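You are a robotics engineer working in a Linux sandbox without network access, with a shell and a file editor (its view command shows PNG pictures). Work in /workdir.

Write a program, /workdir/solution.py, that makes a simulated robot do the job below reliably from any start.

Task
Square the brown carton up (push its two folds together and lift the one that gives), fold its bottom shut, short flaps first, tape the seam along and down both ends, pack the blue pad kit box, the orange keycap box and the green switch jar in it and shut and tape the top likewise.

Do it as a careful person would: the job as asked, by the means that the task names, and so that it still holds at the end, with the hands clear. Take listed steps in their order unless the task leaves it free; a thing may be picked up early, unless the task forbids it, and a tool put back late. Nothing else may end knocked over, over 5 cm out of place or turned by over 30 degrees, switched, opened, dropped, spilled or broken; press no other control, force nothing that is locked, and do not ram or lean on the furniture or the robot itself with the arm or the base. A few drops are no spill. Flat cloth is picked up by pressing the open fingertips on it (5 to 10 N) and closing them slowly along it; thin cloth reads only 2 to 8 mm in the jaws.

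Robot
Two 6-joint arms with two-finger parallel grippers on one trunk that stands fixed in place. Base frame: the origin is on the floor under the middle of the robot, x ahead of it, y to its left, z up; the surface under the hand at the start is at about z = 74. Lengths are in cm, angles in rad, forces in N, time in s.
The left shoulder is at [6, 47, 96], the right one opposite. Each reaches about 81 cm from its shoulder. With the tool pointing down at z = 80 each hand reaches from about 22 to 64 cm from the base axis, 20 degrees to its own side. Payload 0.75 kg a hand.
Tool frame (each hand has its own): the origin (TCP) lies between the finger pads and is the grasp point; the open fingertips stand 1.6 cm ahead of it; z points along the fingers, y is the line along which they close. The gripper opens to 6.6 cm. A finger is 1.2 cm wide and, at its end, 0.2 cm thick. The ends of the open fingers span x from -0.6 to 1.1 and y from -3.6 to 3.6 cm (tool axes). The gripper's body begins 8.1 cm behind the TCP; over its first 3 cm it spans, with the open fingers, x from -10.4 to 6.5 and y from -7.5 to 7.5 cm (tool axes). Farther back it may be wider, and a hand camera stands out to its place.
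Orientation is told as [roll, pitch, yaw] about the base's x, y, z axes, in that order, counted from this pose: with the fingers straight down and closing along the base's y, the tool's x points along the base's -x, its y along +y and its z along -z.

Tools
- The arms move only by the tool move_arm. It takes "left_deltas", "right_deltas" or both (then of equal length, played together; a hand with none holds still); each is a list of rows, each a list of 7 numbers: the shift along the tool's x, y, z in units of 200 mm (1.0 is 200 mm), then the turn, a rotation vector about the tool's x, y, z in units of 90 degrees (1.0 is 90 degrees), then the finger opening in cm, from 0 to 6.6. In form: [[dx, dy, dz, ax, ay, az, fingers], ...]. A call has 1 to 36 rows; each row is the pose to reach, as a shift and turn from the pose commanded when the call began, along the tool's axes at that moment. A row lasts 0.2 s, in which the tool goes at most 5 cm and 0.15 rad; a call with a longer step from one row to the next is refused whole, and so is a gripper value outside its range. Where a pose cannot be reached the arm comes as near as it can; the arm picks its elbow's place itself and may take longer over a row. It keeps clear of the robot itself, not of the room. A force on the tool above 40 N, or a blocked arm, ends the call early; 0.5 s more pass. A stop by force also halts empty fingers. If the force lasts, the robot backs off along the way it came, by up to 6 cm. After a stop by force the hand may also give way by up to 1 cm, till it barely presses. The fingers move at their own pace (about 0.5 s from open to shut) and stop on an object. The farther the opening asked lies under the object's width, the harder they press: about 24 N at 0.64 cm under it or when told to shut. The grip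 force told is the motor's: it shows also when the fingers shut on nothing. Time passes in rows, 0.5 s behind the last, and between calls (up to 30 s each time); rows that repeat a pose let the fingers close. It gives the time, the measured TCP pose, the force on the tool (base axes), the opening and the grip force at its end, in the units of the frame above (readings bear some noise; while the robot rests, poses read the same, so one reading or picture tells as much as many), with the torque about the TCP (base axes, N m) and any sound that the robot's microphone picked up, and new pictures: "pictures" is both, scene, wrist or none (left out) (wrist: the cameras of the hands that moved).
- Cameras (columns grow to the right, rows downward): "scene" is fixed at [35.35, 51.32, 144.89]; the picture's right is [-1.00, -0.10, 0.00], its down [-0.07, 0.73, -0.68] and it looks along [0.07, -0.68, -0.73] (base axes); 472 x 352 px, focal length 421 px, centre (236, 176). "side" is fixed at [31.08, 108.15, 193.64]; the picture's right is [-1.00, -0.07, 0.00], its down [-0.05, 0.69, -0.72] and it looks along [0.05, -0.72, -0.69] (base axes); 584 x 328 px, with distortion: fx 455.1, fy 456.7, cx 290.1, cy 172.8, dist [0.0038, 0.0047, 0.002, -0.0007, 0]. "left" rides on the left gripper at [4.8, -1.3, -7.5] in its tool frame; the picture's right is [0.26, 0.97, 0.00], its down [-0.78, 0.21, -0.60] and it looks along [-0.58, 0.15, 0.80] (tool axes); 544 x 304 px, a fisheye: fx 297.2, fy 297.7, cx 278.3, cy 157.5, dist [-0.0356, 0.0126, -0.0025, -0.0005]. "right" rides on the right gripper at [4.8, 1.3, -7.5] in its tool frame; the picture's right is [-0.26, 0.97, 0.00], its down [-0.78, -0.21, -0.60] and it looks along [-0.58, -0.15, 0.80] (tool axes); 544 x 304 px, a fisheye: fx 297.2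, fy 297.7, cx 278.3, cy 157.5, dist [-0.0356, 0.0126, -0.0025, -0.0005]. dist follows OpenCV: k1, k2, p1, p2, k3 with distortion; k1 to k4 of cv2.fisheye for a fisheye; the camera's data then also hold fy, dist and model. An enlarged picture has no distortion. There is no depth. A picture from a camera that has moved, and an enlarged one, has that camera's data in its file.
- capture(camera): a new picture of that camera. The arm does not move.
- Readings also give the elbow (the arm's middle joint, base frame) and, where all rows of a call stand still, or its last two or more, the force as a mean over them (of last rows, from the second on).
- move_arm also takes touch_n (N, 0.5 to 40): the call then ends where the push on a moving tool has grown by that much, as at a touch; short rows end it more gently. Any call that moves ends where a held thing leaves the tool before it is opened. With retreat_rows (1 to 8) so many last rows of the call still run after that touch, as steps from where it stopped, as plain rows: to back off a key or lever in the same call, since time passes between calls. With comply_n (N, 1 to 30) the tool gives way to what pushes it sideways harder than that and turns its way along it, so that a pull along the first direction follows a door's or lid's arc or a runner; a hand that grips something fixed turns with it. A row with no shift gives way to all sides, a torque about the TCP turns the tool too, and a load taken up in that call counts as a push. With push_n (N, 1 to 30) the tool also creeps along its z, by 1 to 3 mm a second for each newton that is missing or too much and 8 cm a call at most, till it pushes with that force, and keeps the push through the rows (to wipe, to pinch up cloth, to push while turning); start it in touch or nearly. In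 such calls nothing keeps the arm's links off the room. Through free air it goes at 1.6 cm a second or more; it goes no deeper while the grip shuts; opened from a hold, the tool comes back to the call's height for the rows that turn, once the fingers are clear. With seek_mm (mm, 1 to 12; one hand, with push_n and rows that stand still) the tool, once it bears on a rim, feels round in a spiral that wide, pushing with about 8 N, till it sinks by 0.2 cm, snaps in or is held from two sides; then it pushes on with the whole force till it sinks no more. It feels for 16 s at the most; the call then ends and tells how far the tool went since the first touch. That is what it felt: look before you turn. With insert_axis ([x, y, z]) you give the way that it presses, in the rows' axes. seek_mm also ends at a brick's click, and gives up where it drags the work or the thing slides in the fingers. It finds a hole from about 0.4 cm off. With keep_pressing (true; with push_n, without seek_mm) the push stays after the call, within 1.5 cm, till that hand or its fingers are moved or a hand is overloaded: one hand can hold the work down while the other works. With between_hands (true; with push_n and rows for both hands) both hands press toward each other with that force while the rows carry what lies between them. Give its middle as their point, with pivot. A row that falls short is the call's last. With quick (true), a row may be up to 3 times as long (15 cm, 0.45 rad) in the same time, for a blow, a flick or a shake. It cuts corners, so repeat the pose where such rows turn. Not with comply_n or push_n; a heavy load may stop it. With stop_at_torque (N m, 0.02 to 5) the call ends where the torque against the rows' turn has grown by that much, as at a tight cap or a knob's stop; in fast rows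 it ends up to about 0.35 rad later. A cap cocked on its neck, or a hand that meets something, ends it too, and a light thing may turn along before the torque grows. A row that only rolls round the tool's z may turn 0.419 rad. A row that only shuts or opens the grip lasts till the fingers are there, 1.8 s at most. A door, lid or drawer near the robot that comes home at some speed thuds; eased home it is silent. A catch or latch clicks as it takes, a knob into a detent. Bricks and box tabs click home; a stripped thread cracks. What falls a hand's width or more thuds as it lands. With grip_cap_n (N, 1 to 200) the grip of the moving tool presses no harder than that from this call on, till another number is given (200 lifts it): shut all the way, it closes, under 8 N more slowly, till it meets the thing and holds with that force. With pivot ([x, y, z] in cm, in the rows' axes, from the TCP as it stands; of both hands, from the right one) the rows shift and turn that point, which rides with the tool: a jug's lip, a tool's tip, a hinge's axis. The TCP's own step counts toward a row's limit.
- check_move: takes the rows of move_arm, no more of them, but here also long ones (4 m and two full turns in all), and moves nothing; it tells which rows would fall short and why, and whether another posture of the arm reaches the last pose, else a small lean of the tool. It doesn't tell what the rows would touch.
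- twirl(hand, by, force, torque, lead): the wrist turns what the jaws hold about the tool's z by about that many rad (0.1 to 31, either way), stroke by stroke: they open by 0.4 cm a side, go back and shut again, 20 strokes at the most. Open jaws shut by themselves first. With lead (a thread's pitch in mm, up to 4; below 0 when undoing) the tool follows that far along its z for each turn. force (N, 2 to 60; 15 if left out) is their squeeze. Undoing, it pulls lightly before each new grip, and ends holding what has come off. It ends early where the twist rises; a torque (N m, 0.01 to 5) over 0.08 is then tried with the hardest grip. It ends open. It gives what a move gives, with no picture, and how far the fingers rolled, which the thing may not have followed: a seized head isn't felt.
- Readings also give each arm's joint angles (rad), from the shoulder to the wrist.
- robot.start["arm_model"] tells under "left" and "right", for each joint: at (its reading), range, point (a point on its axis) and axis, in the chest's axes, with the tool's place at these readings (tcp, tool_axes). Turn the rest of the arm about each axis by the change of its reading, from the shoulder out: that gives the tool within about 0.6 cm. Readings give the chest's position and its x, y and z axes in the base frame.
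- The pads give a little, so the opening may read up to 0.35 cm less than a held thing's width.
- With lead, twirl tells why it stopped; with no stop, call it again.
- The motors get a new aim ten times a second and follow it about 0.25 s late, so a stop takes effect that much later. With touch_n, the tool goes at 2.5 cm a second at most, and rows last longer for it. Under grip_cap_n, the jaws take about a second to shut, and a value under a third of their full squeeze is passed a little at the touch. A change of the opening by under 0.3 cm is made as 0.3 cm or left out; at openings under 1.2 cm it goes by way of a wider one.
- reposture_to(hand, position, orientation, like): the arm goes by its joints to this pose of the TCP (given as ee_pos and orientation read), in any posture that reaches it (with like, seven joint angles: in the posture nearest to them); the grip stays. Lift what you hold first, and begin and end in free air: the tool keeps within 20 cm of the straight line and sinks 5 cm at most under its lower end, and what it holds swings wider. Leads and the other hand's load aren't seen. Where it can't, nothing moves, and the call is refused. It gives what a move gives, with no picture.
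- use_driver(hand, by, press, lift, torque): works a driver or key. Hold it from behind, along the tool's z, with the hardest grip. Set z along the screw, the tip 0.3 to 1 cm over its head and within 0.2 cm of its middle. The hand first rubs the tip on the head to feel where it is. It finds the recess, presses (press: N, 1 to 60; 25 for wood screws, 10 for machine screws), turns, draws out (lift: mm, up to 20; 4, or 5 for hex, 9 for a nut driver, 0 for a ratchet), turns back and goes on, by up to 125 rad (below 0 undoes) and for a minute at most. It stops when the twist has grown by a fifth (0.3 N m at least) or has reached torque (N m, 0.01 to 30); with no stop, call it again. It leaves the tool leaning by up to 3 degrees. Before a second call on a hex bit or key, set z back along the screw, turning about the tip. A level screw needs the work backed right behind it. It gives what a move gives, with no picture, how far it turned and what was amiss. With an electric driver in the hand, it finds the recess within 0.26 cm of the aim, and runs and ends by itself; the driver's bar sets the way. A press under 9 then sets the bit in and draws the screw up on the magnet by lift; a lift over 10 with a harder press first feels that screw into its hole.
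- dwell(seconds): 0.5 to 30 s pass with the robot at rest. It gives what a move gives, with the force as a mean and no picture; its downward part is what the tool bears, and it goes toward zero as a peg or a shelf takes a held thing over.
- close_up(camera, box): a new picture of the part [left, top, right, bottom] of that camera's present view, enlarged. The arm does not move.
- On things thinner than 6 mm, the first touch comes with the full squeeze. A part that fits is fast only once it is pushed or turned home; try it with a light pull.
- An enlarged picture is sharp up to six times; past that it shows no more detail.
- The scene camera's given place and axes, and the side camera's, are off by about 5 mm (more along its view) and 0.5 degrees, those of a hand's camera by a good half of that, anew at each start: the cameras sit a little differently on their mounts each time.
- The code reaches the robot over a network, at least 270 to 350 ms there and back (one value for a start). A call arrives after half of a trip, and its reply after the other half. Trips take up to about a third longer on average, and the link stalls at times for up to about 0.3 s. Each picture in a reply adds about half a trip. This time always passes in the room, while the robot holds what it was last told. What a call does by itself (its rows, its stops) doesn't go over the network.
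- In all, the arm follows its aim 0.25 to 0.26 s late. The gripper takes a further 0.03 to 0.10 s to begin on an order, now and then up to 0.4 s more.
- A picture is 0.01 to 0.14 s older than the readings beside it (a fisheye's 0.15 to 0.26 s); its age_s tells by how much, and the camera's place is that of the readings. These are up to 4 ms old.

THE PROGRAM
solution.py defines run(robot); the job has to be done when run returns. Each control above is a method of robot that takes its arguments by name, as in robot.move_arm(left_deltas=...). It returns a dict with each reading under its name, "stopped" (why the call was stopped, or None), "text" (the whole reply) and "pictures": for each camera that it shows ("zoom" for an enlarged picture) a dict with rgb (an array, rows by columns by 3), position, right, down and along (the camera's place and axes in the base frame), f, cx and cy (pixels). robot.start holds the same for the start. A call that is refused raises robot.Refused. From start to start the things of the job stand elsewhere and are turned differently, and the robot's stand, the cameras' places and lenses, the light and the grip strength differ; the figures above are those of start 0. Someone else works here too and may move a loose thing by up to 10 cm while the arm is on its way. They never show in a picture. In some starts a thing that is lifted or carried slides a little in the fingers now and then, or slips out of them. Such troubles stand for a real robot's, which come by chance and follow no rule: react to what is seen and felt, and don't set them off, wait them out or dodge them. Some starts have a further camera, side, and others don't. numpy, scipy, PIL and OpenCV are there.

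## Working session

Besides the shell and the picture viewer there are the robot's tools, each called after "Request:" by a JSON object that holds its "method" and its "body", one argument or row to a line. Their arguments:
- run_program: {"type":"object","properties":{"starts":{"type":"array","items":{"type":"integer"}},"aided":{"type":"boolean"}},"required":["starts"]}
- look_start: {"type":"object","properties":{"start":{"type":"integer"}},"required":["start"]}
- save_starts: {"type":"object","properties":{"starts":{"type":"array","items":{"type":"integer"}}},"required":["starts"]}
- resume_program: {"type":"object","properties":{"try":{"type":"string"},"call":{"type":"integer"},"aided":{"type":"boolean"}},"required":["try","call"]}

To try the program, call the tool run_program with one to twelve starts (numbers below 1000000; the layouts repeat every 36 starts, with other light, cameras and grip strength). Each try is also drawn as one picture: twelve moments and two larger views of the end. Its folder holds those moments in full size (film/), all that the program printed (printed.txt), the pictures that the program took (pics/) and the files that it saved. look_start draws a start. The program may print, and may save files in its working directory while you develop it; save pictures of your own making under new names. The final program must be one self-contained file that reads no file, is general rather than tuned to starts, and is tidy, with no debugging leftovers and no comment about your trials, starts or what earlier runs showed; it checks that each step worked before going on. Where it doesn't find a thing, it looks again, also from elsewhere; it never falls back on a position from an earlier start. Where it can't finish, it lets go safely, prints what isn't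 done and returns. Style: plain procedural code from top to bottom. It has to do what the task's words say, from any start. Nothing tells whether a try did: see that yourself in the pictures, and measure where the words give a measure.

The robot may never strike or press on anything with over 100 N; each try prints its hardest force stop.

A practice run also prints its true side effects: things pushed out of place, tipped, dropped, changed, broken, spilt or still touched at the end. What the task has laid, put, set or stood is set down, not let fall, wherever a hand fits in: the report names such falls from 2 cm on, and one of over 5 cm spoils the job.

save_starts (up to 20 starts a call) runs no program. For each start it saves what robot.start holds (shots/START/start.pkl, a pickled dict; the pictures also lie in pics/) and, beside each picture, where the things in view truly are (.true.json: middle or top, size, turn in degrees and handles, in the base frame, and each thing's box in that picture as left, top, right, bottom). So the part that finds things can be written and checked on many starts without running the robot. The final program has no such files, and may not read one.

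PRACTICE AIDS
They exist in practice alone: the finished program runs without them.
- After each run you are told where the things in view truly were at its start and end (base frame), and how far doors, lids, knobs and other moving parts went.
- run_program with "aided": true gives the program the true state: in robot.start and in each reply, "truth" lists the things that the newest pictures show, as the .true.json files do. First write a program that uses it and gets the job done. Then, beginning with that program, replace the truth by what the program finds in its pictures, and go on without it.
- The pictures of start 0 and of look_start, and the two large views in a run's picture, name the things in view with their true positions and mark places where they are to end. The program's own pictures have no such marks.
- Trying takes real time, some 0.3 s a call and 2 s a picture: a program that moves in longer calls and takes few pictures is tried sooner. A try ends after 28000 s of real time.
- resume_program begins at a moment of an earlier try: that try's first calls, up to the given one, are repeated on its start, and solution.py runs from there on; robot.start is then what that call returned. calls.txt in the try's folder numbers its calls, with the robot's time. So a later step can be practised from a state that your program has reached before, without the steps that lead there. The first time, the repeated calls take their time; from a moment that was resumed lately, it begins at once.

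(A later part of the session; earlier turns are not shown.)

Request:
{"method": "run_program", "body": {
  "starts": [6,0],
  "aided": true
}}

```text
start 6: the program ran to its end; ended at 162 s after 153 calls; force stops 0; side effects: none; picture: runs/040_start6/film.png
truly, at the start (base frame, cm): brown carton middle [47.3, -4.0, 74.2], turned -90.0 degrees; blue pad kit box middle [37.4, 24.0, 75.9], turned 142.0 degrees; brown carton inside top [42.8, -4.0, 81.8], turned -90.0 degrees; orange keycap box middle [49.8, 21.0, 75.3], turned -90.0 degrees; green switch jar middle [60.3, 19.0, 76.2], turned -90.0 degrees; brown carton front bottom flap middle [38.4, -4.0, 74.2], turned to 0.0 degrees (shut 90.0, open 0.0); brown carton left bottom flap middle [38.8, -0.5, 74.8], turned to 0.0 degrees (shut 90.0, open 0.0); brown carton back bottom flap middle [38.4, -19.0, 75.1], turned to 0.0 degrees (shut 90.0, open 0.0); brown carton left wall middle [47.3, -0.5, 74.8], turned to 2.0 degrees (shut 90.0, open 0.0); brown carton right bottom flap middle [38.8, -22.5, 74.4], turned to -0.0 degrees (shut 90.0, open 0.0); brown carton back wall middle [47.3, -19.0, 75.1], turned to 178.0 degrees (shut 90.0, open 0.0); brown carton right wall middle [47.3, -22.5, 74.4], turned to 2.0 degrees (shut 90.0, open 0.0); brown carton left top flap middle [55.8, -0.5, 74.8], turned to 0.0 degrees (shut 90.0, open 0.0); brown carton front top flap middle [56.2, -4.0, 74.2], turned to 0.0 degrees (shut 90.0, open 0.0); brown carton back top flap middle [56.2, -19.0, 75.1], turned to 0.0 degrees (shut 90.0, open 0.0); green plug middle [48.4, 48.5, 74.5], turned -90.0 degrees
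truly, at the end (base frame, cm): brown carton middle [32.8, 0.5, 74.2], turned -64.0 degrees; blue pad kit box middle [37.2, 26.8, 75.9], turned -180.0 degrees; brown carton inside top [28.9, -1.5, 81.8], turned -64.0 degrees; orange keycap box middle [49.8, 21.0, 75.3], turned -90.0 degrees; green switch jar middle [30.8, 17.2, 76.3], turned -128.0 degrees; brown carton back wall middle [38.5, -10.9, 82.4], turned to 148.3 degrees (shut 90.0, open 0.0); brown carton back bottom flap middle [30.6, -14.9, 82.4], turned to 0.2 degrees (shut 90.0, open 0.0); brown carton right wall middle [40.6, -15.2, 78.2], turned to 31.7 degrees (shut 90.0, open 0.0); brown carton right bottom flap middle [33.0, -18.9, 78.1], turned to -0.1 degrees (shut 90.0, open 0.0); brown carton back top flap middle [46.5, -7.0, 82.4], turned to 0.1 degrees (shut 90.0, open 0.0); brown carton right top flap middle [48.2, -11.4, 78.1], turned to -0.1 degrees (shut 90.0, open 0.0); red tape gun middle [49.5, -41.7, 76.9], turned -13.0 degrees; brown carton front bottom flap middle [24.9, -3.5, 74.2], turned to 0.8 degrees (shut 90.0, open 0.0); brown carton left wall middle [30.7, 4.7, 78.5], turned to 31.7 degrees (shut 90.0, open 0.0); brown carton left bottom flap middle [23.2, 0.9, 78.4], turned to 0.9 degrees (shut 90.0, open 0.0); brown carton front top flap middle [40.8, 4.4, 74.3], turned to 1.2 degrees (shut 90.0, open 0.0)
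truly, parts that move: brown carton front bottom flap turns from 90 (shut) to 0 (open) degrees: 0 at the start, 0 to 0.8 on the way, 0.8 at the end; brown carton left bottom flap turns from 90 (shut) to 0 (open) degrees: 0 at the start, 0 to 0.9 on the way, 0.9 at the end; brown carton back bottom flap turns from 90 (shut) to 0 (open) degrees: 0 at the start, 0 to 0.2 on the way, 0.2 at the end; brown carton left wall turns from 90 (shut) to 0 (open) degrees: 2 at the start, 2 to 90.2 on the way, 31.7 at the end; brown carton right bottom flap turns from 90 (shut) to 0 (open) degrees: -0 at the start, -0.1 to -0 on the way, -0.1 at the end; brown carton back wall turns from 90 (shut) to 0 (open) degrees: 178 at the start, 89.8 to 178 on the way, 148.3 at the end; brown carton right wall turns from 90 (shut) to 0 (open) degrees: 2 at the start, 2 to 90 on the way, 31.7 at the end; brown carton left top flap turns from 90 (shut) to 0 (open) degrees: 0 at the start, -0.3 to 0.1 on the way, -0.3 at the end

start 0: the program ran to its end; ended at 179 s after 167 calls; force stops 0; side effects: none; picture: runs/040_start0/film.png
truly, at the start (base frame, cm): brown carton middle [39.6, -15.0, 74.2], turned -97.0 degrees; blue pad kit box middle [33.4, 8.4, 75.9], turned 163.0 degrees; brown carton inside top [35.2, -14.4, 81.8], turned -97.0 degrees; orange keycap box middle [45.7, 14.4, 75.3], turned -87.0 degrees; green switch jar middle [53.6, 9.1, 76.2], turned -69.0 degrees; brown carton back wall middle [37.7, -29.8, 75.1], turned to 178.0 degrees (shut 90.0, open 0.0); brown carton back bottom flap middle [28.9, -28.7, 75.1], turned to 0.0 degrees (shut 90.0, open 0.0); brown carton front bottom flap middle [30.8, -13.9, 74.2], turned to 0.0 degrees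 (shut 90.0, open 0.0); brown carton left wall middle [40.0, -11.5, 74.8], turned to 2.0 degrees (shut 90.0, open 0.0); brown carton left bottom flap middle [31.6, -10.4, 74.8], turned to 0.0 degrees (shut 90.0, open 0.0); brown carton back top flap middle [46.5, -31.0, 75.1], turned to 0.0 degrees (shut 90.0, open 0.0); brown carton front top flap middle [48.4, -16.1, 74.2], turned to 0.0 degrees (shut 90.0, open 0.0); brown carton left top flap middle [48.5, -12.5, 74.8], turned to 0.0 degrees (shut 90.0, open 0.0); leaflet middle [73.2, -20.8, 87.3], turned -109.0 degrees
truly, at the end (base frame, cm): brown carton middle [41.1, -10.9, 74.2], turned -96.0 degrees; blue pad kit box middle [30.3, 21.5, 75.9], turned 91.0 degrees; brown carton inside top [36.7, -10.4, 81.9], turned -96.0 degrees; orange keycap box middle [50.6, 21.0, 75.3], turned -45.0 degrees; green switch jar middle [39.4, 26.9, 76.3], turned -60.0 degrees; brown carton back wall middle [39.5, -25.8, 75.1], turned to 178.0 degrees (shut 90.0, open 0.0); brown carton back top flap middle [48.4, -26.7, 75.1], turned to 0.0 degrees (shut 90.0, open 0.0); brown carton back bottom flap middle [30.7, -24.9, 75.1], turned to 0.0 degrees (shut 90.0, open 0.0); brown carton front top flap middle [49.9, -11.8, 74.2], turned to 0.0 degrees (shut 90.0, open 0.0); brown carton front bottom flap middle [32.3, -9.9, 74.2], turned to -0.0 degrees (shut 90.0, open 0.0); brown carton left wall middle [41.5, -7.4, 74.8], turned to 2.0 degrees (shut 90.0, open 0.0); brown carton left top flap middle [49.9, -8.3, 74.8], turned to 0.0 degrees (shut 90.0, open 0.0); brown carton left bottom flap middle [33.0, -6.5, 74.8], turned to 0.4 degrees (shut 90.0, open 0.0); leaflet middle [73.2, -20.8, 87.3], turned -109.0 degrees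; red tape gun middle [51.7, -55.6, 76.9], turned -13.0 degrees; green cable middle [33.8, 43.5, 74.3]
truly, parts that move: brown carton back wall turns from 90 (shut) to 0 (open) degrees: 178 at the start, 178 to 178 on the way, 178 at the end; brown carton back bottom flap turns from 90 (shut) to 0 (open) degrees: 0 at the start, 0 to 0 on the way, 0 at the end; brown carton front bottom flap turns from 90 (shut) to 0 (open) degrees: 0 at the start, -0.1 to 0 on the way, -0 at the end; brown carton left wall turns from 90 (shut) to 0 (open) degrees: 2 at the start, 2 to 2 on the way, 2 at the end; brown carton left bottom flap turns from 90 (shut) to 0 (open) degrees: 0 at the start, 0 to 0.4 on the way, 0.4 at the end; brown carton back top flap turns from 90 (shut) to 0 (open) degrees: 0 at the start, 0 to 0 on the way, 0 at the end; brown carton front top flap turns from 90 (shut) to 0 (open) degrees: 0 at the start, 0 to 0 on the way, 0 at the end; brown carton left top flap turns from 90 (shut) to 0 (open) degrees: 0 at the start, 0 to 0 on the way, 0 at the end
```

```bash
cd /workdir; cut -c1-150 runs/040_start6/log.txt | tail -n +7 | head -90
```

```text
  press l p=[39.4  3.6 76.5] err=[0.  0.  0.4] F=[-4.  5.  9.] o=0.0 g=19.7
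  press r p=[ 42.6 -24.3  76.8] err=[0.1 0.  0.4] F=[-2. -3. 10.] o=0.0 g=22.0
dragged [39.4 -4.4 74. ] -90.0 [39.  -4.4 74. ]
== dragged call 122 t=105
lift {'left': np.float64(0.3531230461497188), 'right': np.float64(0.10435935394490059)}
  in l p=[40.   7.5 75.7] err=[ 0.2  0.4 -0. ] F=[-8. 12.  6.] o=0.0 g=20.1
  in r p=[ 40.2 -32.   76. ] err=[ 0.4 -0.7  0. ] F=[-4. -6.  4.] o=1.14 g=0.1
  pop l p=[41.   7.  75.7] err=[1.2 1.6 0.2] F=[-14.  25.  17.] o=0.0 g=19.6
  pop r p=[ 40.8 -32.2  77.2] err=[ 1.  -2.5 -0.4] F=[ -2. -16.   0.] o=0.99 g=0.1
pop: t=120 c=[ 40.3 -12.4  75.2] az=-90 w=[ 1. -0. -0.] leW=6 
  89 l p=[40.9  7.7 75.7] err=[1.1 0.2 0.4] F=[ 3. -0.  4.] o=0.0 g=19.2
  89 r p=[ 40.5 -17.2  90.4] err=[ 0.7 -0.2  0.6] F=[6. 1. 2.] o=1.22 g=0.7
89: t=130 c=[40.  -4.6 82. ] az=-89 w=[ 1.  0. -0.] leW=90 
press 0.6578677321894872
  134 r p=[39.9 -7.1 85.8] err=[ 0.1 -0.2  0. ] F=[-5. -6.  2.] o=1.18 g=0.1
134: t=138 c=[34.5 11.6 82.2] az=-74 w=[ 1.   0.3 -0. ] leW=28 
squared: t=153 c=[35.6 -5.2 78.3] az=-64 w=[ 0.9  0.4 -0. ] leW=32 
== squared call 148 t=153
FAILED square
```

```bash
cd /workdir && ls && wc -l src/*.py && cat src/a_motion.py
```

```text
__pycache__
build.py
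calib.py
dev.py
dry.py
last.sh
lib.py
mont.py
pics
rect.py
runs
search.py
search2.py
search3.py
shots
solution.py
src
start0
t1.py
v
  239 src/a_motion.py
   76 src/b_truth.py
  458 src/c_job.py
   42 src/d_main.py
   54 src/devhead.py
   21 src/t_probe.py
  890 total
import cv2
import numpy as np
from scipy.optimize import least_squares
from scipy.spatial.transform import Rotation as Rot

TABLE = 74.0
OPEN = 6.6
HANDS = ('left', 'right')
SIDE = {'left': 1, 'right': -1}
UP = np.array([0.0, 0.0, 1.0])
DOWN_AXES = np.diag([-1.0, 1.0, -1.0])
LAG = np.array([0.0045, 0.007, 0.008, 0.0, 0.002, 0.0])
LOW = np.array([-3.05, -1.815, 0.035, -3.05, 0.0, -3.05])
HIGH = np.array([3.05, 1.22, 3.1, 3.05, 2.2, 3.05])
REACH = 58.5
S = {}


class Failed(Exception):
    """A step that could not be done."""


# ---------------------------------------------------------------- geometry

def vec(*a):
    return np.array(a, float)


def unit(v):
    v = np.asarray(v, float)
    return v / np.linalg.norm(v)


def at(p, z):
    return vec(p[0], p[1], z)


def sin(deg):
    return np.sin(np.radians(deg))


def cos(deg):
    return np.cos(np.radians(deg))


def tan(deg):
    return np.tan(np.radians(deg))


def way(deg):
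    return vec(cos(deg), sin(deg), 0)


def heading(v):
    return np.degrees(np.arctan2(v[1], v[0]))


def wrap(deg, period=360):
    return (deg + period / 2) % period - period / 2


def turn(axis, deg):
    return Rot.from_rotvec(unit(axis) * np.radians(deg)).as_matrix()


def axes(z, x):
    z = unit(z)
    y = unit(np.cross(z, x))
    return np.column_stack([np.cross(y, z), y, z])


def tip(p, r, g=None, y=0.0):
    """The way point that puts the fingers' end, y across from their middle, at p."""
    return p - r @ vec(0.4, y, 1.6), r, g


def blend(a, b, t):
    return a[0] + t * (b[0] - a[0]), a[1] @ Rot.from_rotvec(t * Rot.from_matrix(a[1].T @ b[1]).as_rotvec()).as_matrix()


def gap(a, b):
    return np.linalg.norm(a[0] - b[0]), Rot.from_matrix(a[1].T @ b[1]).magnitude()


# ---------------------------------------------------------------- arms

def shoulder(hand):
    return vec(6, 47 * SIDE[hand], 96)


def forward(hand, q):
    """The tool's pose at these angles of waist, shoulder, elbow, forearm, wrist and tool."""
    base = Rot.from_euler('Z', -SIDE[hand] * q[0])
    fore = base * Rot.from_euler('Y', q[1] + q[2] - np.pi / 2)
    m = (fore * Rot.from_euler('XYX', [-SIDE[hand] * q[3], q[4], -SIDE[hand] * q[5]])).as_matrix()
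    upper = (base * Rot.from_euler('Y', q[1] + 0.196)).apply(vec(0, 0, 30.58))
    return shoulder(hand) + upper + fore.apply(vec(30, 0, 0)) + 20 * m[:, 0], np.column_stack([-m[:, 2], m[:, 1], m[:, 0]])


def stretch(hand, p, r):
    return np.linalg.norm(p - 20 * r[:, 2] - shoulder(hand))


def joints(hand, p, r):
    w = p - 20 * r[:, 2] - shoulder(hand)
    az = np.arctan2(w[1], w[0])
    a, b = 30.58, 30.0
    d = min(np.linalg.norm(w), a + b - 1e-3)
    lean = np.pi / 2 - np.arcsin(unit(w)[2]) - np.arccos((a * a + d * d - b * b) / (2 * a * d))
    bend = np.pi - np.arccos((a * a + b * b - d * d) / (2 * a * b))
    fore = Rot.from_euler('ZY', [az, lean + bend - np.pi / 2]).as_matrix()
    q = Rot.from_matrix(fore.T @ np.column_stack([r[:, 2], r[:, 1], -r[:, 0]])).as_euler('XYX')
    return vec(-SIDE[hand] * az, lean - 0.196, bend + 0.196, -SIDE[hand] * q[0], q[1], -SIDE[hand] * q[2])


def reachable(hand, p, r, margin=0.1):
    q = joints(hand, p, r)
    return stretch(hand, p, r) <= REACH and bool(np.all((q > LOW + margin) & (q < HIGH - margin)))


def pose(hand):
    reply = S['reply']
    return vec(*reply[hand + '_ee_pos']), Rot.from_euler('xyz', reply[hand + '_orientation']).as_matrix() @ DOWN_AXES


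def opening(hand):
    return S['reply'][hand + '_opening']


def lead(hand, p, r):
    """The command that brings the soft arm to this pose: each joint is led by the lag of its friction."""
    q = joints(hand, p, r)
    S['sense'][hand] = np.clip(S['sense'][hand] + (q - joints(hand, *S['aim'][hand])) / 0.003, -1, 1)
    S['aim'][hand] = (p, r)
    a, b = forward(hand, q), forward(hand, q + LAG * S['sense'][hand] + S['bias'][hand])
    S['cmd'][hand] = (p + b[0] - a[0], b[1] @ a[1].T @ r)
    return S['cmd'][hand]


def move(left=None, right=None, step=3.0, spin=0.11, **options):
    """Plays way points (position, axes, opening; None keeps a value) in step; tells why it stopped, if it did."""
    paths = {h: p if isinstance(p, list) else [p] for h, p in zip(HANDS, (left, right)) if p is not None}
    rows = {h: [] for h in paths}
    last = {h: (*S['aim'][h], S['grip'][h]) for h in paths}
    for i in range(max(map(len, paths.values()))):
        goal = {}
        for h, path in paths.items():
            point = (*path[min(i, len(path) - 1)], None)
            goal[h] = tuple(last[h][k] if point[k] is None else point[k] for k in range(3))
        gaps = np.max([gap(last[h], goal[h]) for h in paths], axis=0)
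        n = int(max(1, np.ceil(gaps[0] / step - 1e-6), np.ceil(gaps[1] / spin - 1e-6)))
        for h in paths:
            rows[h] += [(*blend(last[h], goal[h], k / n), goal[h][2]) for k in range(1, n + 1)]
        last = goal
    for i in range(0, max(map(len, rows.values())), 36):
        deltas = {h + '_deltas': [] for h in paths}
        for h in paths:
            p0, r0 = S['cmd'][h]
            for p, r, S['grip'][h] in rows[h][i:i + 36]:
                p, r = lead(h, p, r)
                row = np.r_[r0.T @ (p - p0) / 20, Rot.from_matrix(r0.T @ r).as_rotvec() / (np.pi / 2), S['grip'][h]]
                deltas[h + '_deltas'].append(row.tolist())
        reply = S['reply'] = S['robot'].move_arm(**deltas, **options)
        if reply['stopped'] or 'out of reach' in reply['text']:
            for h in paths:
                S['cmd'][h] = S['aim'][h] = pose(h)
                S['sense'][h] = np.zeros(6)
            return reply['stopped'] or 'out of reach'
    return None


def shifted(hand, by, g=None):
    p, r = S['aim'][hand]
    return p + by, r, g


def fingers(g, hands, **options):
    move(**{h: [(None, None, g)] * 2 for h in hands}, **options)


def wait(seconds):
    while seconds > 0:
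        S['reply'] = S['robot'].dwell(seconds=float(np.clip(seconds, 0.5, 30)))
        seconds -= 30


def swing(hand, p, r, g=None):
    """A path through free air on which the joints turn evenly."""
    a, b = joints(hand, *S['aim'][hand]), joints(hand, p, r)
    return [(*forward(hand, a + t * (b - a)), g) for t in np.linspace(0, 1, 7)[1:]]


def travel(**goals):
    return move(**{h: swing(h, *goal) for h, goal in goals.items()}, step=4, spin=0.13)


def reposture(hand, p, r):
    """Goes by the joints; afterwards the commanded pose is known exactly."""
    q = joints(hand, p, r)
    S['reply'] = S['robot'].reposture_to(hand=hand, position=p.tolist(), like=np.insert(q, 2, 0).tolist(),
                                         orientation=Rot.from_matrix(r @ DOWN_AXES).as_euler('xyz').tolist())
    S['cmd'][hand] = S['aim'][hand] = (p, r)
    S['sense'][hand] = np.zeros(6)
    S['bias'][hand] = vec(0, 0.003, -0.003, 0, 0, 0)


def settle(hands=HANDS):
    """In free air: trims each arm's sag until it rests where it is aimed."""
    for _ in range(3):
        off = [h for h in hands if gap(pose(h), S['aim'][h])[0] > 0.15]
        if not off:
            return
        for h in off:
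            miss = np.clip(joints(h, *S['aim'][h]) - joints(h, *pose(h)), -0.015, 0.015) * vec(1, 1, 1, 0, 1, 0)
            back = miss * S['sense'][h] < 0
            S['bias'][h] = np.clip(S['bias'][h] + np.where(back, 0.5, 0.9) * miss, -0.04, 0.04)
            S['sense'][h] = np.where(back & (abs(miss) > 0.002), np.sign(miss), S['sense'][h])
        move(**{h: (None, None) for h in off})


def held_up(hand):
    """How far the hand is kept above its aim."""
    return pose(hand)[0][2] - S['aim'][hand][0][2]


def bear_down(hands, press):
    """Lowers the hands, from just over a surface, until they are kept up by about press cm."""
    for _ in range(6):
        short = {h: press - held_up(h) for h in hands if abs(press - held_up(h)) > 0.12}
        if not short:
            return
        move(**{h: shifted(h, -d * UP) for h, d in short.items()}, step=0.5)


def begin(robot):
    S.update(robot=robot, reply=robot.start, cmd={}, aim={}, grip={}, sense={}, bias={})
    for h in HANDS:
        S['grip'][h] = float(np.clip(opening(h), 0, OPEN))
        reposture(h, pose(h)[0], DOWN_AXES)
```

```bash
cd /workdir && cat src/c_job.py
```

```text
# ---------------------------------------------------------------- the things

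LENGTH, WIDTH, WALL, FLAP, BOARD = 22.0, 15.0, 10.1, 7.7, 0.35
ITEMS = {'orange keycap box': (12.0, 4.8, 2.6), 'blue pad kit box': (13.0, 5.4, 3.8), 'green switch jar': (5.0, 5.0, 4.5)}
BOTTOM_PLACE = (vec(34.5, -6.0, TABLE), way(-22), TABLE + FLAP + WALL + BOARD)
TOP_PLACE = (vec(33.5, -1.0, TABLE), way(-20), TABLE + WALL + 2 * BOARD + 0.1)
GUN_GRIP, GUN_ROLLER, GUN_STOP = vec(-5.3, -1.75, 0), vec(14.1, -5.0, 0), 28.0


def rest(*hands):
    for h in hands:
        p, r = S['aim'][h]
        if p[2] < 103:
            move(**{h: (at(p, 104), r)})
    goals = {h: (vec(27, 30 * SIDE[h] - 3, 108), axes(-UP, way(150 * SIDE[h])), OPEN) for h in hands}
    travel(**goals)
    for h in hands:
        reposture(h, *goals[h][:2])


# ---------------------------------------------------------------- the three things to pack

def item_grasp(name, p, along, pitches=(0,)):
    """The most natural pose of the left hand that takes the thing across its width."""
    length, width, height = ITEMS[name]
    natural = heading(shoulder('left') - p)
    ways = [heading(along), heading(along) + 180] if length > width else natural + np.arange(0, 360, 30)
    for pitch in pitches:
        for az in sorted(ways, key=lambda a: abs(wrap(a - natural))):
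            r = axes(-UP, way(az))
            r = turn(r[:, 1], -pitch) @ r
            tcp = at(p, TABLE + max(height - 2.2, 0.8)) - 1.6 * r[:, 2] - 0.4 * way(az)
            if reachable('left', tcp, r) and reachable('left', tcp + 7 * UP, r):
                return tcp, r
    return None


def take_item(name, pitches=(0,)):
    p, along = find_item(name)
    tcp, r = item_grasp(name, p, along, pitches)
    travel(left=(tcp + 8 * UP, r, OPEN))
    settle(['left'])
    move(left=(tcp, r), step=1.5)
    fingers(0, ['left'], grip_cap_n=12)
    move(left=(tcp + 8 * UP, r), step=2)
    st('took ' + name, ['left'])  #dev
    return p, along, tcp, r


def outline(c, u, a0, a1, b0, b1):
    n = np.cross(UP, u)
    return np.array([(c + a * u + b * n)[:2] for a, b in ((a0, b0), (a1, b0), (a1, b1), (a0, b1))])


def item_outline(name, p, along, more=0.0):
    a, b = ITEMS[name][0] / 2, ITEMS[name][1] / 2 + more
    return outline(p, along, -a, a, -b, b)


def clearance(shapes):
    """A map, two cells to the cm, of the distance from these outlines (below zero inside them)."""
    free = np.ones((200, 300), np.uint8)
    for shape in shapes:
        cv2.fillConvexPoly(free, cv2.convexHull(np.round((shape + (0, 75))[:, ::-1] * 2).astype(np.int32)), 0)
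    return (cv2.distanceTransform(free, cv2.DIST_L2, 5) - cv2.distanceTransform(1 - free, cv2.DIST_L2, 5)) / 2


def least(field, shape):
    t = np.linspace(0, 1, 8)[:, None, None]
    cells = np.round((shape * t + np.roll(shape, 1, 0) * (1 - t) + (0, 75)).reshape(-1, 2) * 2).astype(int)
    return field[np.clip(cells[:, 0], 0, 199), np.clip(cells[:, 1], 0, 299)].min()


def work_room(c, u, goal):
    """The outlines that the carton and the hands will sweep."""
    right = way(-90)
    zones = [np.vstack([outline(c, u, -11.5, 26.5, -13, 13), outline(goal, right, -11.5, 26.5, -13, 13)]),
             outline(goal, right, -17, 26, -13.5, 13.5), outline(goal, right, -26.5, 0, -3.5, 3.5)]
    for place, f, _ in (BOTTOM_PLACE, TOP_PLACE):
        zones += [outline(place, f, -15, 19, -10, 10), outline(place, f, -3.5, 3.5, 0, 23)]
    return zones


def clear_room(c, u, goal):
    """Sets aside the things that are in the carton's way or too far off to be packed from where they are."""
    needed = clearance(work_room(c, u, goal))
    for name in list(ITEMS) * 2:
        places = {n: find_item(n) for n in ITEMS}
        p, along = places[name]
        now = least(needed, item_outline(name, p, along)) if item_grasp(name, p, along) else -99
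        if now > 0.5:
            continue
        taken = clearance([item_outline(n, *places[n], 0.5) for n in ITEMS if n != name] + clutter() + [outline(c, u, -11, 26, -13, 13)])
        spots = []
        for x in np.arange(24, 60, 1.0):
            for y in np.arange(8, 44, 1.0):
                for az in (0, 45, 90, 135):
                    q = vec(x, y, TABLE)
                    room = least(taken, item_outline(name, q, way(az), 1.0))
                    if room > 1:
                        free = least(needed, item_outline(name, q, way(az)))
                        far = max(np.linalg.norm((q - shoulder('left'))[:2]) - 53, 0)
                        spots.append((min(free, 2) + 0.5 * min(room, 2.5) - 0.3 * far - 0.02 * np.linalg.norm(q - p), free, q, way(az)))
        spots.sort(key=lambda s: -s[0])
        spot = next((s for s in spots if item_grasp(name, s[2], s[3])), None)
        log('aside', name, p, round(now, 1), spot)  #dev
        if spot is None or spot[1] < now + 0.5:
            continue
        p, along, tcp, r = take_item(name, (0, 10, -10, 20, -20, 30, -30, 40, -40))
        turns = [turn(UP, heading(spot[3]) - heading(along) + k) for k in range(0, 360, 180 if ITEMS[name][0] > ITEMS[name][1] else 30)]
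        ends = [(spot[2] + m @ (tcp - p), m @ r) for m in turns]
        tcp, r = min(ends, key=lambda e: abs(joints('left', *e)[5]) + 10 * (not reachable('left', e[0] + 8 * UP, e[1])))
        travel(left=(tcp + 8 * UP, r))
        settle(['left'])
        move(left=(tcp - 0.1 * UP, r), step=1.2)
        fingers(OPEN, ['left'], grip_cap_n=200)
        move(left=(tcp + 10 * UP, r))


def pack(name, c, f):
    """Lowers the thing onto the carton's floor, the hand leaning so that it clears the walls."""
    l = np.cross(UP, f)
    length, width, height = ITEMS[name]
    a, b, x, lean = {'orange keycap box': (-2.3, -3.4, -f, -l), 'blue pad kit box': (-2.3, 3.2, -f, l),
                     'green switch jar': (7.0, 0.0, f, f)}[name]
    p, _, tcp, r = take_item(name)
    inside = r.T @ (at(p, TABLE) - tcp)
    middle = c + min(a, 3) * f

    def carry(height, share):
        m = turn(np.cross(lean, UP), 15 * (share if b else 1)) @ axes(-UP, x)
        foot = at(middle + share * (c + a * f + b * l - middle), TABLE + 2 * BOARD + width / 2 * sin(15) + height)
        return foot - m @ inside, m

    way_in = [carry(19, 0.1), carry(11, 0.3), carry(5, 0.8), carry(1.5, 1)]
    move(left=(at(tcp, way_in[0][0][2]), None))
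    travel(left=way_in[0])
    settle(['left'])
    move(left=way_in[1:], step=1.5)
    st('in', ['left'])  #dev
    move(left=carry(-0.1, 1), step=0.6)
    st('down', ['left']); note('down', True, 16)  #dev
    fingers(min(OPEN, width + 1.0), ['left'], grip_cap_n=200)
    move(left=[carry(3, 1)] + way_in[-2::-1], step=2)


# ---------------------------------------------------------------- squaring the carton

def drag(c, u, goal):
    """Slides the flat carton under the fingertips of both hands until it lies square before the robot at goal."""
    spots = {'left': vec(-7, -8, 0), 'right': vec(20, -5, 0)}
    hands = {}
    for h in HANDS:
        out = at(c + turn(UP, heading(u)) @ spots[h] - shoulder(h), 0)
        lean = np.clip(3 * (np.linalg.norm(out) - 50), 0, 24)
        hands[h] = axes(tan(lean) * unit(out) - UP, SIDE[h] * np.cross(out, UP))
    yaw = wrap(-90 - heading(u))

    def touch(t, z):
        return {h: tip(at(c + t * (goal - c) + turn(UP, heading(u) + t * yaw) @ spots[h], z[h]), hands[h], 0) for h in HANDS}

    travel(**touch(0, dict.fromkeys(HANDS, TABLE + 7)))
    settle()
    move(**touch(0, dict.fromkeys(HANDS, TABLE + 0.8)), step=1.5)
    bear_down(HANDS, 0.45)
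    st('press')  #dev
    z = {h: (S['aim'][h][0] + hands[h] @ vec(0.4, 0, 1.6))[2] for h in HANDS}
    path = [touch(t, z) for t in (0.25, 0.5, 0.75, 1)]
    move(**{h: [p[h] for p in path] for h in HANDS}, step=1)
    move(**{h: shifted(h, 8 * UP) for h in HANDS})


def square(c, u, angle=0.0):
    """The left hand stops the left fold; the right pushes the right fold against it, lifts it and bends it past square."""
    n = np.cross(UP, u)
    left_fold, hinge = c - LENGTH / 2 * u, c + LENGTH / 2 * u
    fork, lift = 1.2, dict.fromkeys(HANDS, 0.0)
    right = axes(-tan(30) * u - UP, -n)

    def stop(push, height=0.0, lean=32):
        return tip(left_fold + push * u + (height + lift['left']) * UP, axes(tan(lean) * u - UP, -n), 0)

    def corner(p):
        return tip(p + lift['right'] * UP, right, fork, np.sign(right[2, 1]) * (fork / 2 + 0.2))

    def arc(deg, push=0.0, press=0.0):
        return corner(hinge + ((WIDTH - press) * cos(deg) - push) * u + (BOARD + (WIDTH - press) * sin(deg)) * UP)

    def edge(out, height):
        return corner(hinge + (WIDTH + out) * u + height * UP)

    travel(left=stop(-2, 7), right=edge(2, 8))
    settle()
    move(left=stop(-2, 0.0), right=edge(2, 0.8), step=1.5)
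    bear_down(HANDS, 0.3)
    lift['left'] = pose('left')[0][2] - stop(0)[0][2]
    lift['right'] = pose('right')[0][2] - edge(0, 0.75)[0][2]
    log('lift', lift)  #dev
    move(left=[stop(-2, 0.05), stop(0.4, 0.05)], right=[edge(2, 0.9), edge(-0.6, 0.9)], step=0.5)
    st('in')  #dev
    move(left=[stop(p, -0.2) for p in (0.8, 1.4, 2.0)], right=[edge(-p, 2.5) for p in (1.0, 1.6, 2.2)], step=0.3)
    st('pop'); note('pop')  #dev
    steps = ((14, 2.0, 32), (22, 1.6, 32), (35, 1.0, 35), (50, 0.5, 40), (70, 0.3, 43), (84, 0.2, 43))
    move(left=[stop(min(p, 1.5), -0.2, lean) for _, p, lean in steps], right=[arc(a, p, a / 150) for a, p, _ in steps], step=0.7)
    move(right=arc(89, 0.1, 1.0), step=0.5)
    bear_down(['right'], 0.6)
    press = 1.0 + arc(89, 0.1, 1.0)[0][2] - S['aim']['right'][0][2]
    st('89'); note('89'); log('press', press)  #dev
    move(left=[stop(-6, 3, 43), stop(-16, 18, 43)])
    if press < 2.5:
        move(right=[arc(a, 0, press) for a in range(92, 135, 6)], step=1)
        st('134', ['right']); note('134')  #dev
        wait(8)
        move(right=[arc(a, 0, press - 0.6) for a in range(128, 85, -6)], step=1.2)
    move(right=shifted('right', 3 * u + 4 * UP))


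def stand_up(c, u, angle):
    """Takes the lying tube by its upper wall and stands it bottom up on the work place."""
    w = np.cross(UP, u)
    r = axes(w, u)
    middle = c + 7.5 * cos(angle) * u + (BOARD + 7.5 * sin(angle)) * UP
    edge = c + 15 * cos(angle) * u + (BOARD * 1.5 + 15 * sin(angle)) * UP - (WALL / 2 + FLAP) * w
    travel(right=(at(c, 101) - 5 * w + 12 * u, axes(-UP, u - w), 5))
    dipped = turn(-u, 14) @ r
    move(right=[(edge - 3.5 * w + 6 * UP, dipped), (edge - 3.5 * w + 0.8 * UP, dipped), (edge + 1.5 * w, dipped)])
    move(right=[(edge + 5.5 * w, r), (edge + 8.6 * w, r)], step=1.5)
    fingers(0, ['right'])
    st('pinch', ['right'])  #dev
    place, f, _ = BOTTOM_PLACE
    via, yaw = vec(34, -10, TABLE), wrap(heading(-f) - heading(u))

    def carry(p, height, pitch, spin=0.0):
        m = turn(UP, spin) @ turn(-u, pitch)
        return at(p, TABLE + height) + m @ (edge + 8.6 * w - middle), m @ r

    path = [carry(middle + t * (via - middle), h, a) for t, h, a in ((0, 9.9, 0), (0.4, 13.9, 15), (0.8, 15.9, 35), (1, 16.4, 55), (1, 16.2, 75), (1, 15.4, 90))]
    move(right=path + [carry(via + t * (place - via), 15.4, 90, t * yaw) for t in (0.33, 0.66, 1)], step=2)
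    move(right=carry(place, WALL / 2 + FLAP - 0.3, 90, yaw), step=0.7)
    fingers(3, ['right'])
    move(right=shifted('right', 13 * UP))


# ---------------------------------------------------------------- flaps

def flap_poses(c, f, top, long, steps):
    """Paths of both hands on two opposite flaps. Steps: angle, radius, opening, lean inward, lean toward the shoulder, rise."""
    paths = {}
    for h in HANDS:
        inward = -SIDE[h] * np.cross(UP, f) if long else SIDE[h] * f
        x = -f if long else SIDE[h] * np.cross(UP, f)
        hinge = at(c, top - BOARD * (1 if long else 2)) - (WIDTH if long else LENGTH) / 2 * inward
        paths[h] = []
        for angle, radius, g, lean, back, rise in steps:
            r = axes(tan(lean) * inward - tan(back) * x - UP, x)
            p = hinge + (radius * sin(angle) - BOARD * cos(angle)) * inward + (radius * cos(angle) + BOARD * sin(angle) + rise) * UP
            paths[h].append(tip(p, r, g, -np.sign(r[:, 1] @ inward) * g / 2))
    return paths


def flap_moves(c, f, top, long, steps, step=1.0):
    return move(**flap_poses(c, f, top, long, steps), step=step)


def flap_approach(c, f, top, long, first):
    travel(**{h: path[0] for h, path in flap_poses(c, f, top, long, [(*first, 5)]).items()})
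    settle()
    flap_moves(c, f, top, long, [(*first, 0)], 1.5)


def fold_shorts(c, f, top, bend, seconds):
    """Folds the short flaps in and creases them, bent past flat, so that they stay down."""
    flap_approach(c, f, top, False, (-20, 6.5, 5, 14, 12))
    flap_moves(c, f, top, False, [(5, 6.5, 4, 18, 12, 0), (30, 6.3, 4, 20, 12, 0), (55, 6, 4, 20, 12, 0), (70, 5.5, 2, 20, 10, 0), (90, 4.5, 0, 18, 8, 0)])
    st('90'); note('s90')  #dev
    flap_moves(c, f, top, False, [(120, 4.3, 0, 12, 5, 0), (bend, 4.3, 0, 10, 4, 0)])
    st('over'); note('over', True, 18)  #dev
    wait(seconds)
    flap_moves(c, f, top, False, [(120, 4.3, 0, 12, 5, 0), (90, 4.5, 0, 12, 8, 0), (60, 5, 0, 12, 12, 0), (60, 5, 0, 12, 12, 9)], 2)


def fold_longs(c, f, top, start):
    flap_approach(c, f, top, True, (start - 20, 6.5, 5, 12, 10))
    flap_moves(c, f, top, True, [(5, 6.5, 4, 25, 10, 0), (25, 6.3, 4, 33, 8, 0), (40, 6, 3, 35, 0, 0), (60, 5.5, 2, 35, -4, 0)])
    note('l60')  #dev
    flap_moves(c, f, top, True, [(75, 5, 0, 35, -4, 0), (103, 4.5, 0, 35, -4, 0)])
    st('longs'); note('longs', True, 18)  #dev
    wait(20)
    flap_moves(c, f, top, True, [(60, 5.5, 0, 35, -4, 0), (40, 6, 0, 35, 0, 0), (40, 6, 0, 35, 0, 6)], 1.5)


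def spread_longs(c, f, top):
    """Bends the long flaps outward to make room for the hand."""
    flap_approach(c, f, top, True, (-14, 6.5, 3.5, 5, 10))
    flap_moves(c, f, top, True, [(-14, 6.0, 1.2, 5, 10, 0), (-35, 6.3, 2, -5, 10, 0), (-65, 6.8, 3, -10, 10, 0)])
    st('spread'); note('spread', True, 18)  #dev
    flap_moves(c, f, top, True, [(-45, 6.5, 3.5, -5, 10, 0), (-45, 6.5, 3.5, -5, 10, 7)], 1.5)


# ---------------------------------------------------------------- taping

def gun_path(c, nose):
    """From the lying gun's handle up to where it hangs in the fingers, swung nose down against the hand."""
    tcp = at(c, TABLE + 2.9) + turn(UP, heading(nose)) @ GUN_GRIP
    options = sorted(((yaw, roll) for yaw in range(-6, 7, 2) for roll in range(-6, 7, 2)), key=np.linalg.norm)
    for yaw, roll in options:
        r = turn(UP, yaw) @ turn(nose, roll) @ axes(-UP, nose)
        path = [(at(tcp + 5 * (a / 62) ** 2 * nose, TABLE + 20.85 * sin(a + 8)), r) for a in (0, 15, 30, 45, 62)]
        path.append((path[-1][0] + 4 * UP, r))
        rolls = [joints('right', *p)[5] for p in path + [(tcp + 9 * UP, r)]]
        if np.ptp(rolls) < 1 and np.abs(rolls).max() < HIGH[5] - 0.06:
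            return path
    raise Failed('the tape gun is out of reach')


def gun_pose(c, f, top, a, h, lean):
    """The right hand's pose that has the roller a along the seam and h over it, the gun leaning toward the robot."""
    l = np.cross(UP, f)
    gun = turn(l, -lean) @ np.column_stack([-UP, f, -l])
    r = gun @ axes(vec(cos(GUN_STOP), 0, -sin(GUN_STOP)), vec(sin(GUN_STOP), 0, cos(GUN_STOP)))
    m = turn(f, S['gun'][1])
    return at(c, top + h) + a * f + S['gun'][0] + m @ gun @ (GUN_GRIP - GUN_ROLLER), m @ r


def take_gun():
    c, nose = find_gun()
    path = gun_path(c, nose)
    travel(right=(path[0][0] + 9 * UP, path[0][1], 5))
    settle(['right'])
    move(right=path[0], step=1.5)
    fingers(0, ['right'], grip_cap_n=10)
    st('gun', ['right'])  #dev
    move(right=path[1:], step=1.5)
    fingers(0, ['right'], grip_cap_n=200)
    st('gun up', ['right']); zoom('gunup', path[-1][0] - 8 * UP, 22)  #dev
    S['gun'] = (np.zeros(3), 0.0)
    return path


def return_gun(path):
    travel(right=(path[-1][0] + 5 * UP, path[-1][1]))
    move(right=path[-1])
    fingers(0, ['right'], grip_cap_n=10)
    move(right=path[-2::-1], step=1.2)
    fingers(5, ['right'], grip_cap_n=200)
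    move(right=shifted('right', 9 * UP))
    log(things(('right', 'side')).get('red tape gun'))  #dev


def hold_seam(c, f, top):
    """The left hand's open fingers press both long flaps shut near the robot."""
    r = axes(tan(25) * f - UP, -f)
    spot = at(c, top) - 6.5 * f
    travel(left=tip(spot + 9 * UP, r, OPEN))
    settle(['left'])
    move(left=[tip(spot + 5 * UP, r, OPEN), tip(spot + UP, r, OPEN), tip(spot - 0.6 * UP, r, 4)], step=1)
    move(left=tip(spot - 1.5 * UP, r, 4), step=0.5)


def tape(c, f, top):
    """One strip: up the far wall, along the seam and down the near wall."""
    l = np.cross(UP, f)

    def roll(steps, step):
        return move(right=[gun_pose(c, f, top, *s) for s in steps], step=step, spin=0.05)

    p, r = gun_pose(c, f, top, 14.5, 1.5, 8)
    move(right=shifted('right', 5 * UP))
    travel(right=(at(p - 26 * l - 3 * f, 106), r))
    move(right=[(p - 14 * l, r), (p, r)])
    settle(['right'])
    gun_note('hover', c, f, top, True); mark('hover')  #dev
    roll([(15.5, -6.3, 5)], 2)
    roll([(9.3, -6.3, 5)], 0.6)
    gun_note('wall', c, f, top)  #dev
    roll([(9.3, -1, 5), (10, 0.5, 5), (10, 0.8, 8), (9.3, -0.4, 10), (8.5, -1.2, 10)], 0.3)
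    roll([(3.5, -1.2, 10)], 0.5)
    gun_note('mid', c, f, top)  #dev
    side = axes(-tan(30) * l - UP, -f)
    spot = at(c, top) + 3 * f + 6 * l
    move(left=[shifted('left', 3.5 * UP), tip(spot - 9 * f + 2 * l + 3 * UP, side, 0), tip(spot + 2 * UP, side), tip(spot - 0.8 * UP, side)], step=1.5)
    roll([(-10.3, -1.2, 10)], 0.5)
    gun_note('end', c, f, top); mark('end')  #dev
    roll([(-11, -1.2, 25), (-11.5, -1.2, 42), (-11.5, -2, 42), (-10.3, -2.5, 42)], 0.3)
    gun_note('corner', c, f, top)  #dev
    roll([(-9.8, -3.5, 42), (-9.8, -7, 42)], 0.3)
    gun_note('near', c, f, top)  #dev
    roll([(-14.5, -6, 42), (-15.5, 0, 38), (-11, 6, 25), (-6, 6, 10)], 1)
    move(left=shifted('left', 3 * l + 8 * UP))
    gun_note('off', c, f, top); mark('taped')  #dev
    p, r = gun_pose(c, f, top, 0, 6, 0)
    move(right=[(p - 4 * l, r), (at(p - 26 * l + 12 * f, 108), r)])


def close_end(place, bend, seconds, spread):
    _, f, top = place
    c, f = find_standing(f)
    fold_shorts(c, f, top, bend, seconds)
    note('shorts'); mark('shorts')  #dev
    need(min(flaps('left', 'right')) > 83, 'shorts')
    c, f = find_standing(f)
    fold_longs(c, f, top, spread)
    note('released'); mark('longs')  #dev
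    need(min(flaps('front', 'back')) > 40, 'longs')
    c, f = find_standing(f)
    rest('right')
    hold_seam(c, f, top)
    st('hold', ['left']); note('hold', True, 18); mark('hold')  #dev
    c, f = find_standing(f)
    path = take_gun()
    tape(c, f, top)
    return_gun(path)
    rest(*HANDS)
    note('closed', True, 14); mark('closed')  #dev


def flip(c, f):
    """Takes the carton between the fingertips of both hands by its long walls and turns it over."""
    grip = FLAP + 1.85
    place, g, _ = TOP_PLACE

    def hands(p, f, out, roll):
        l = np.cross(UP, f)
        return {h: tip(p + SIDE[h] * (WIDTH / 2 + BOARD + out) * l, turn(l, roll) @ axes(-SIDE[h] * l, f), 2.2) for h in HANDS}

    def play(steps, step):
        path = [hands(*s) for s in steps]
        return move(**{h: [p[h] for p in path] for h in HANDS}, step=step, spin=0.09)

    travel(**hands(at(c, TABLE + 20), f, 5, 0))
    play([(at(c, TABLE + grip), f, 2.5, 0)], 2)
    settle()
    play([(at(c, TABLE + grip), f, -1.2, 0)], 0.5)
    st('squeeze'); note('squeeze', True)  #dev
    height = WALL + FLAP + BOARD - grip
    play([(at(c, TABLE + 16.5), f, -1.2, 0)] + [(at(c + t * (place - c), TABLE + 16.5), unit(f + t * (g - f)), -1.2, -180 * t) for t in np.linspace(0.125, 1, 8)], 1.5)
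    st('turned'); note('turned', True)  #dev
    play([(at(place, TABLE + height - 0.3), g, -1.2, -180)], 0.8)
    play([(at(place, TABLE + height), g, 2.5, -180), (at(place, TABLE + 24), g, 5, -180)], 2)


def clutter():
    return [np.array([[0, 33], [99, 33], [99, 70], [0, 70]]), np.array([[0, -70], [22.5, -70], [22.5, 70], [0, 70]])]


def gun_note(name, c, f, top, pic=False):  #dev
    st(name, ['right'])  #dev
    T = things(); g = T.get('red tape gun'); l = np.cross(UP, f)  #dev
    if g:  #dev
        F = np.column_stack([f, l, UP]); gc = F.T @ (vec(*g['centre']) - at(c, top)); d = F.T @ (vec(*g['handles'][0]) - vec(*g['centre']))  #dev
        le = np.degrees(np.arctan2(-d[0], d[2])) - 10.6; side = np.degrees(np.arcsin(d[1] / 9.35))  #dev
        R = turn((1, 0, 0), -side) @ turn((0, 1, 0), -le) @ np.array([[0, 1, 0], [0, 0, -1], [-1, 0, 0.]])  #dev
        log('   lean', round(le, 1), 'side', round(side, 1), 'roller', gc + R @ GUN_ROLLER, g['yaw'], g['tilt'])  #dev
        if pic: S['gun'] = (S['gun'][0] - (gc + R @ GUN_ROLLER)[1] * l, S['gun'][1]) if 0 else S['gun']  #dev
    note(name, True, 20)  #dev
    if pic: shot(name, 'left')  #dev
```

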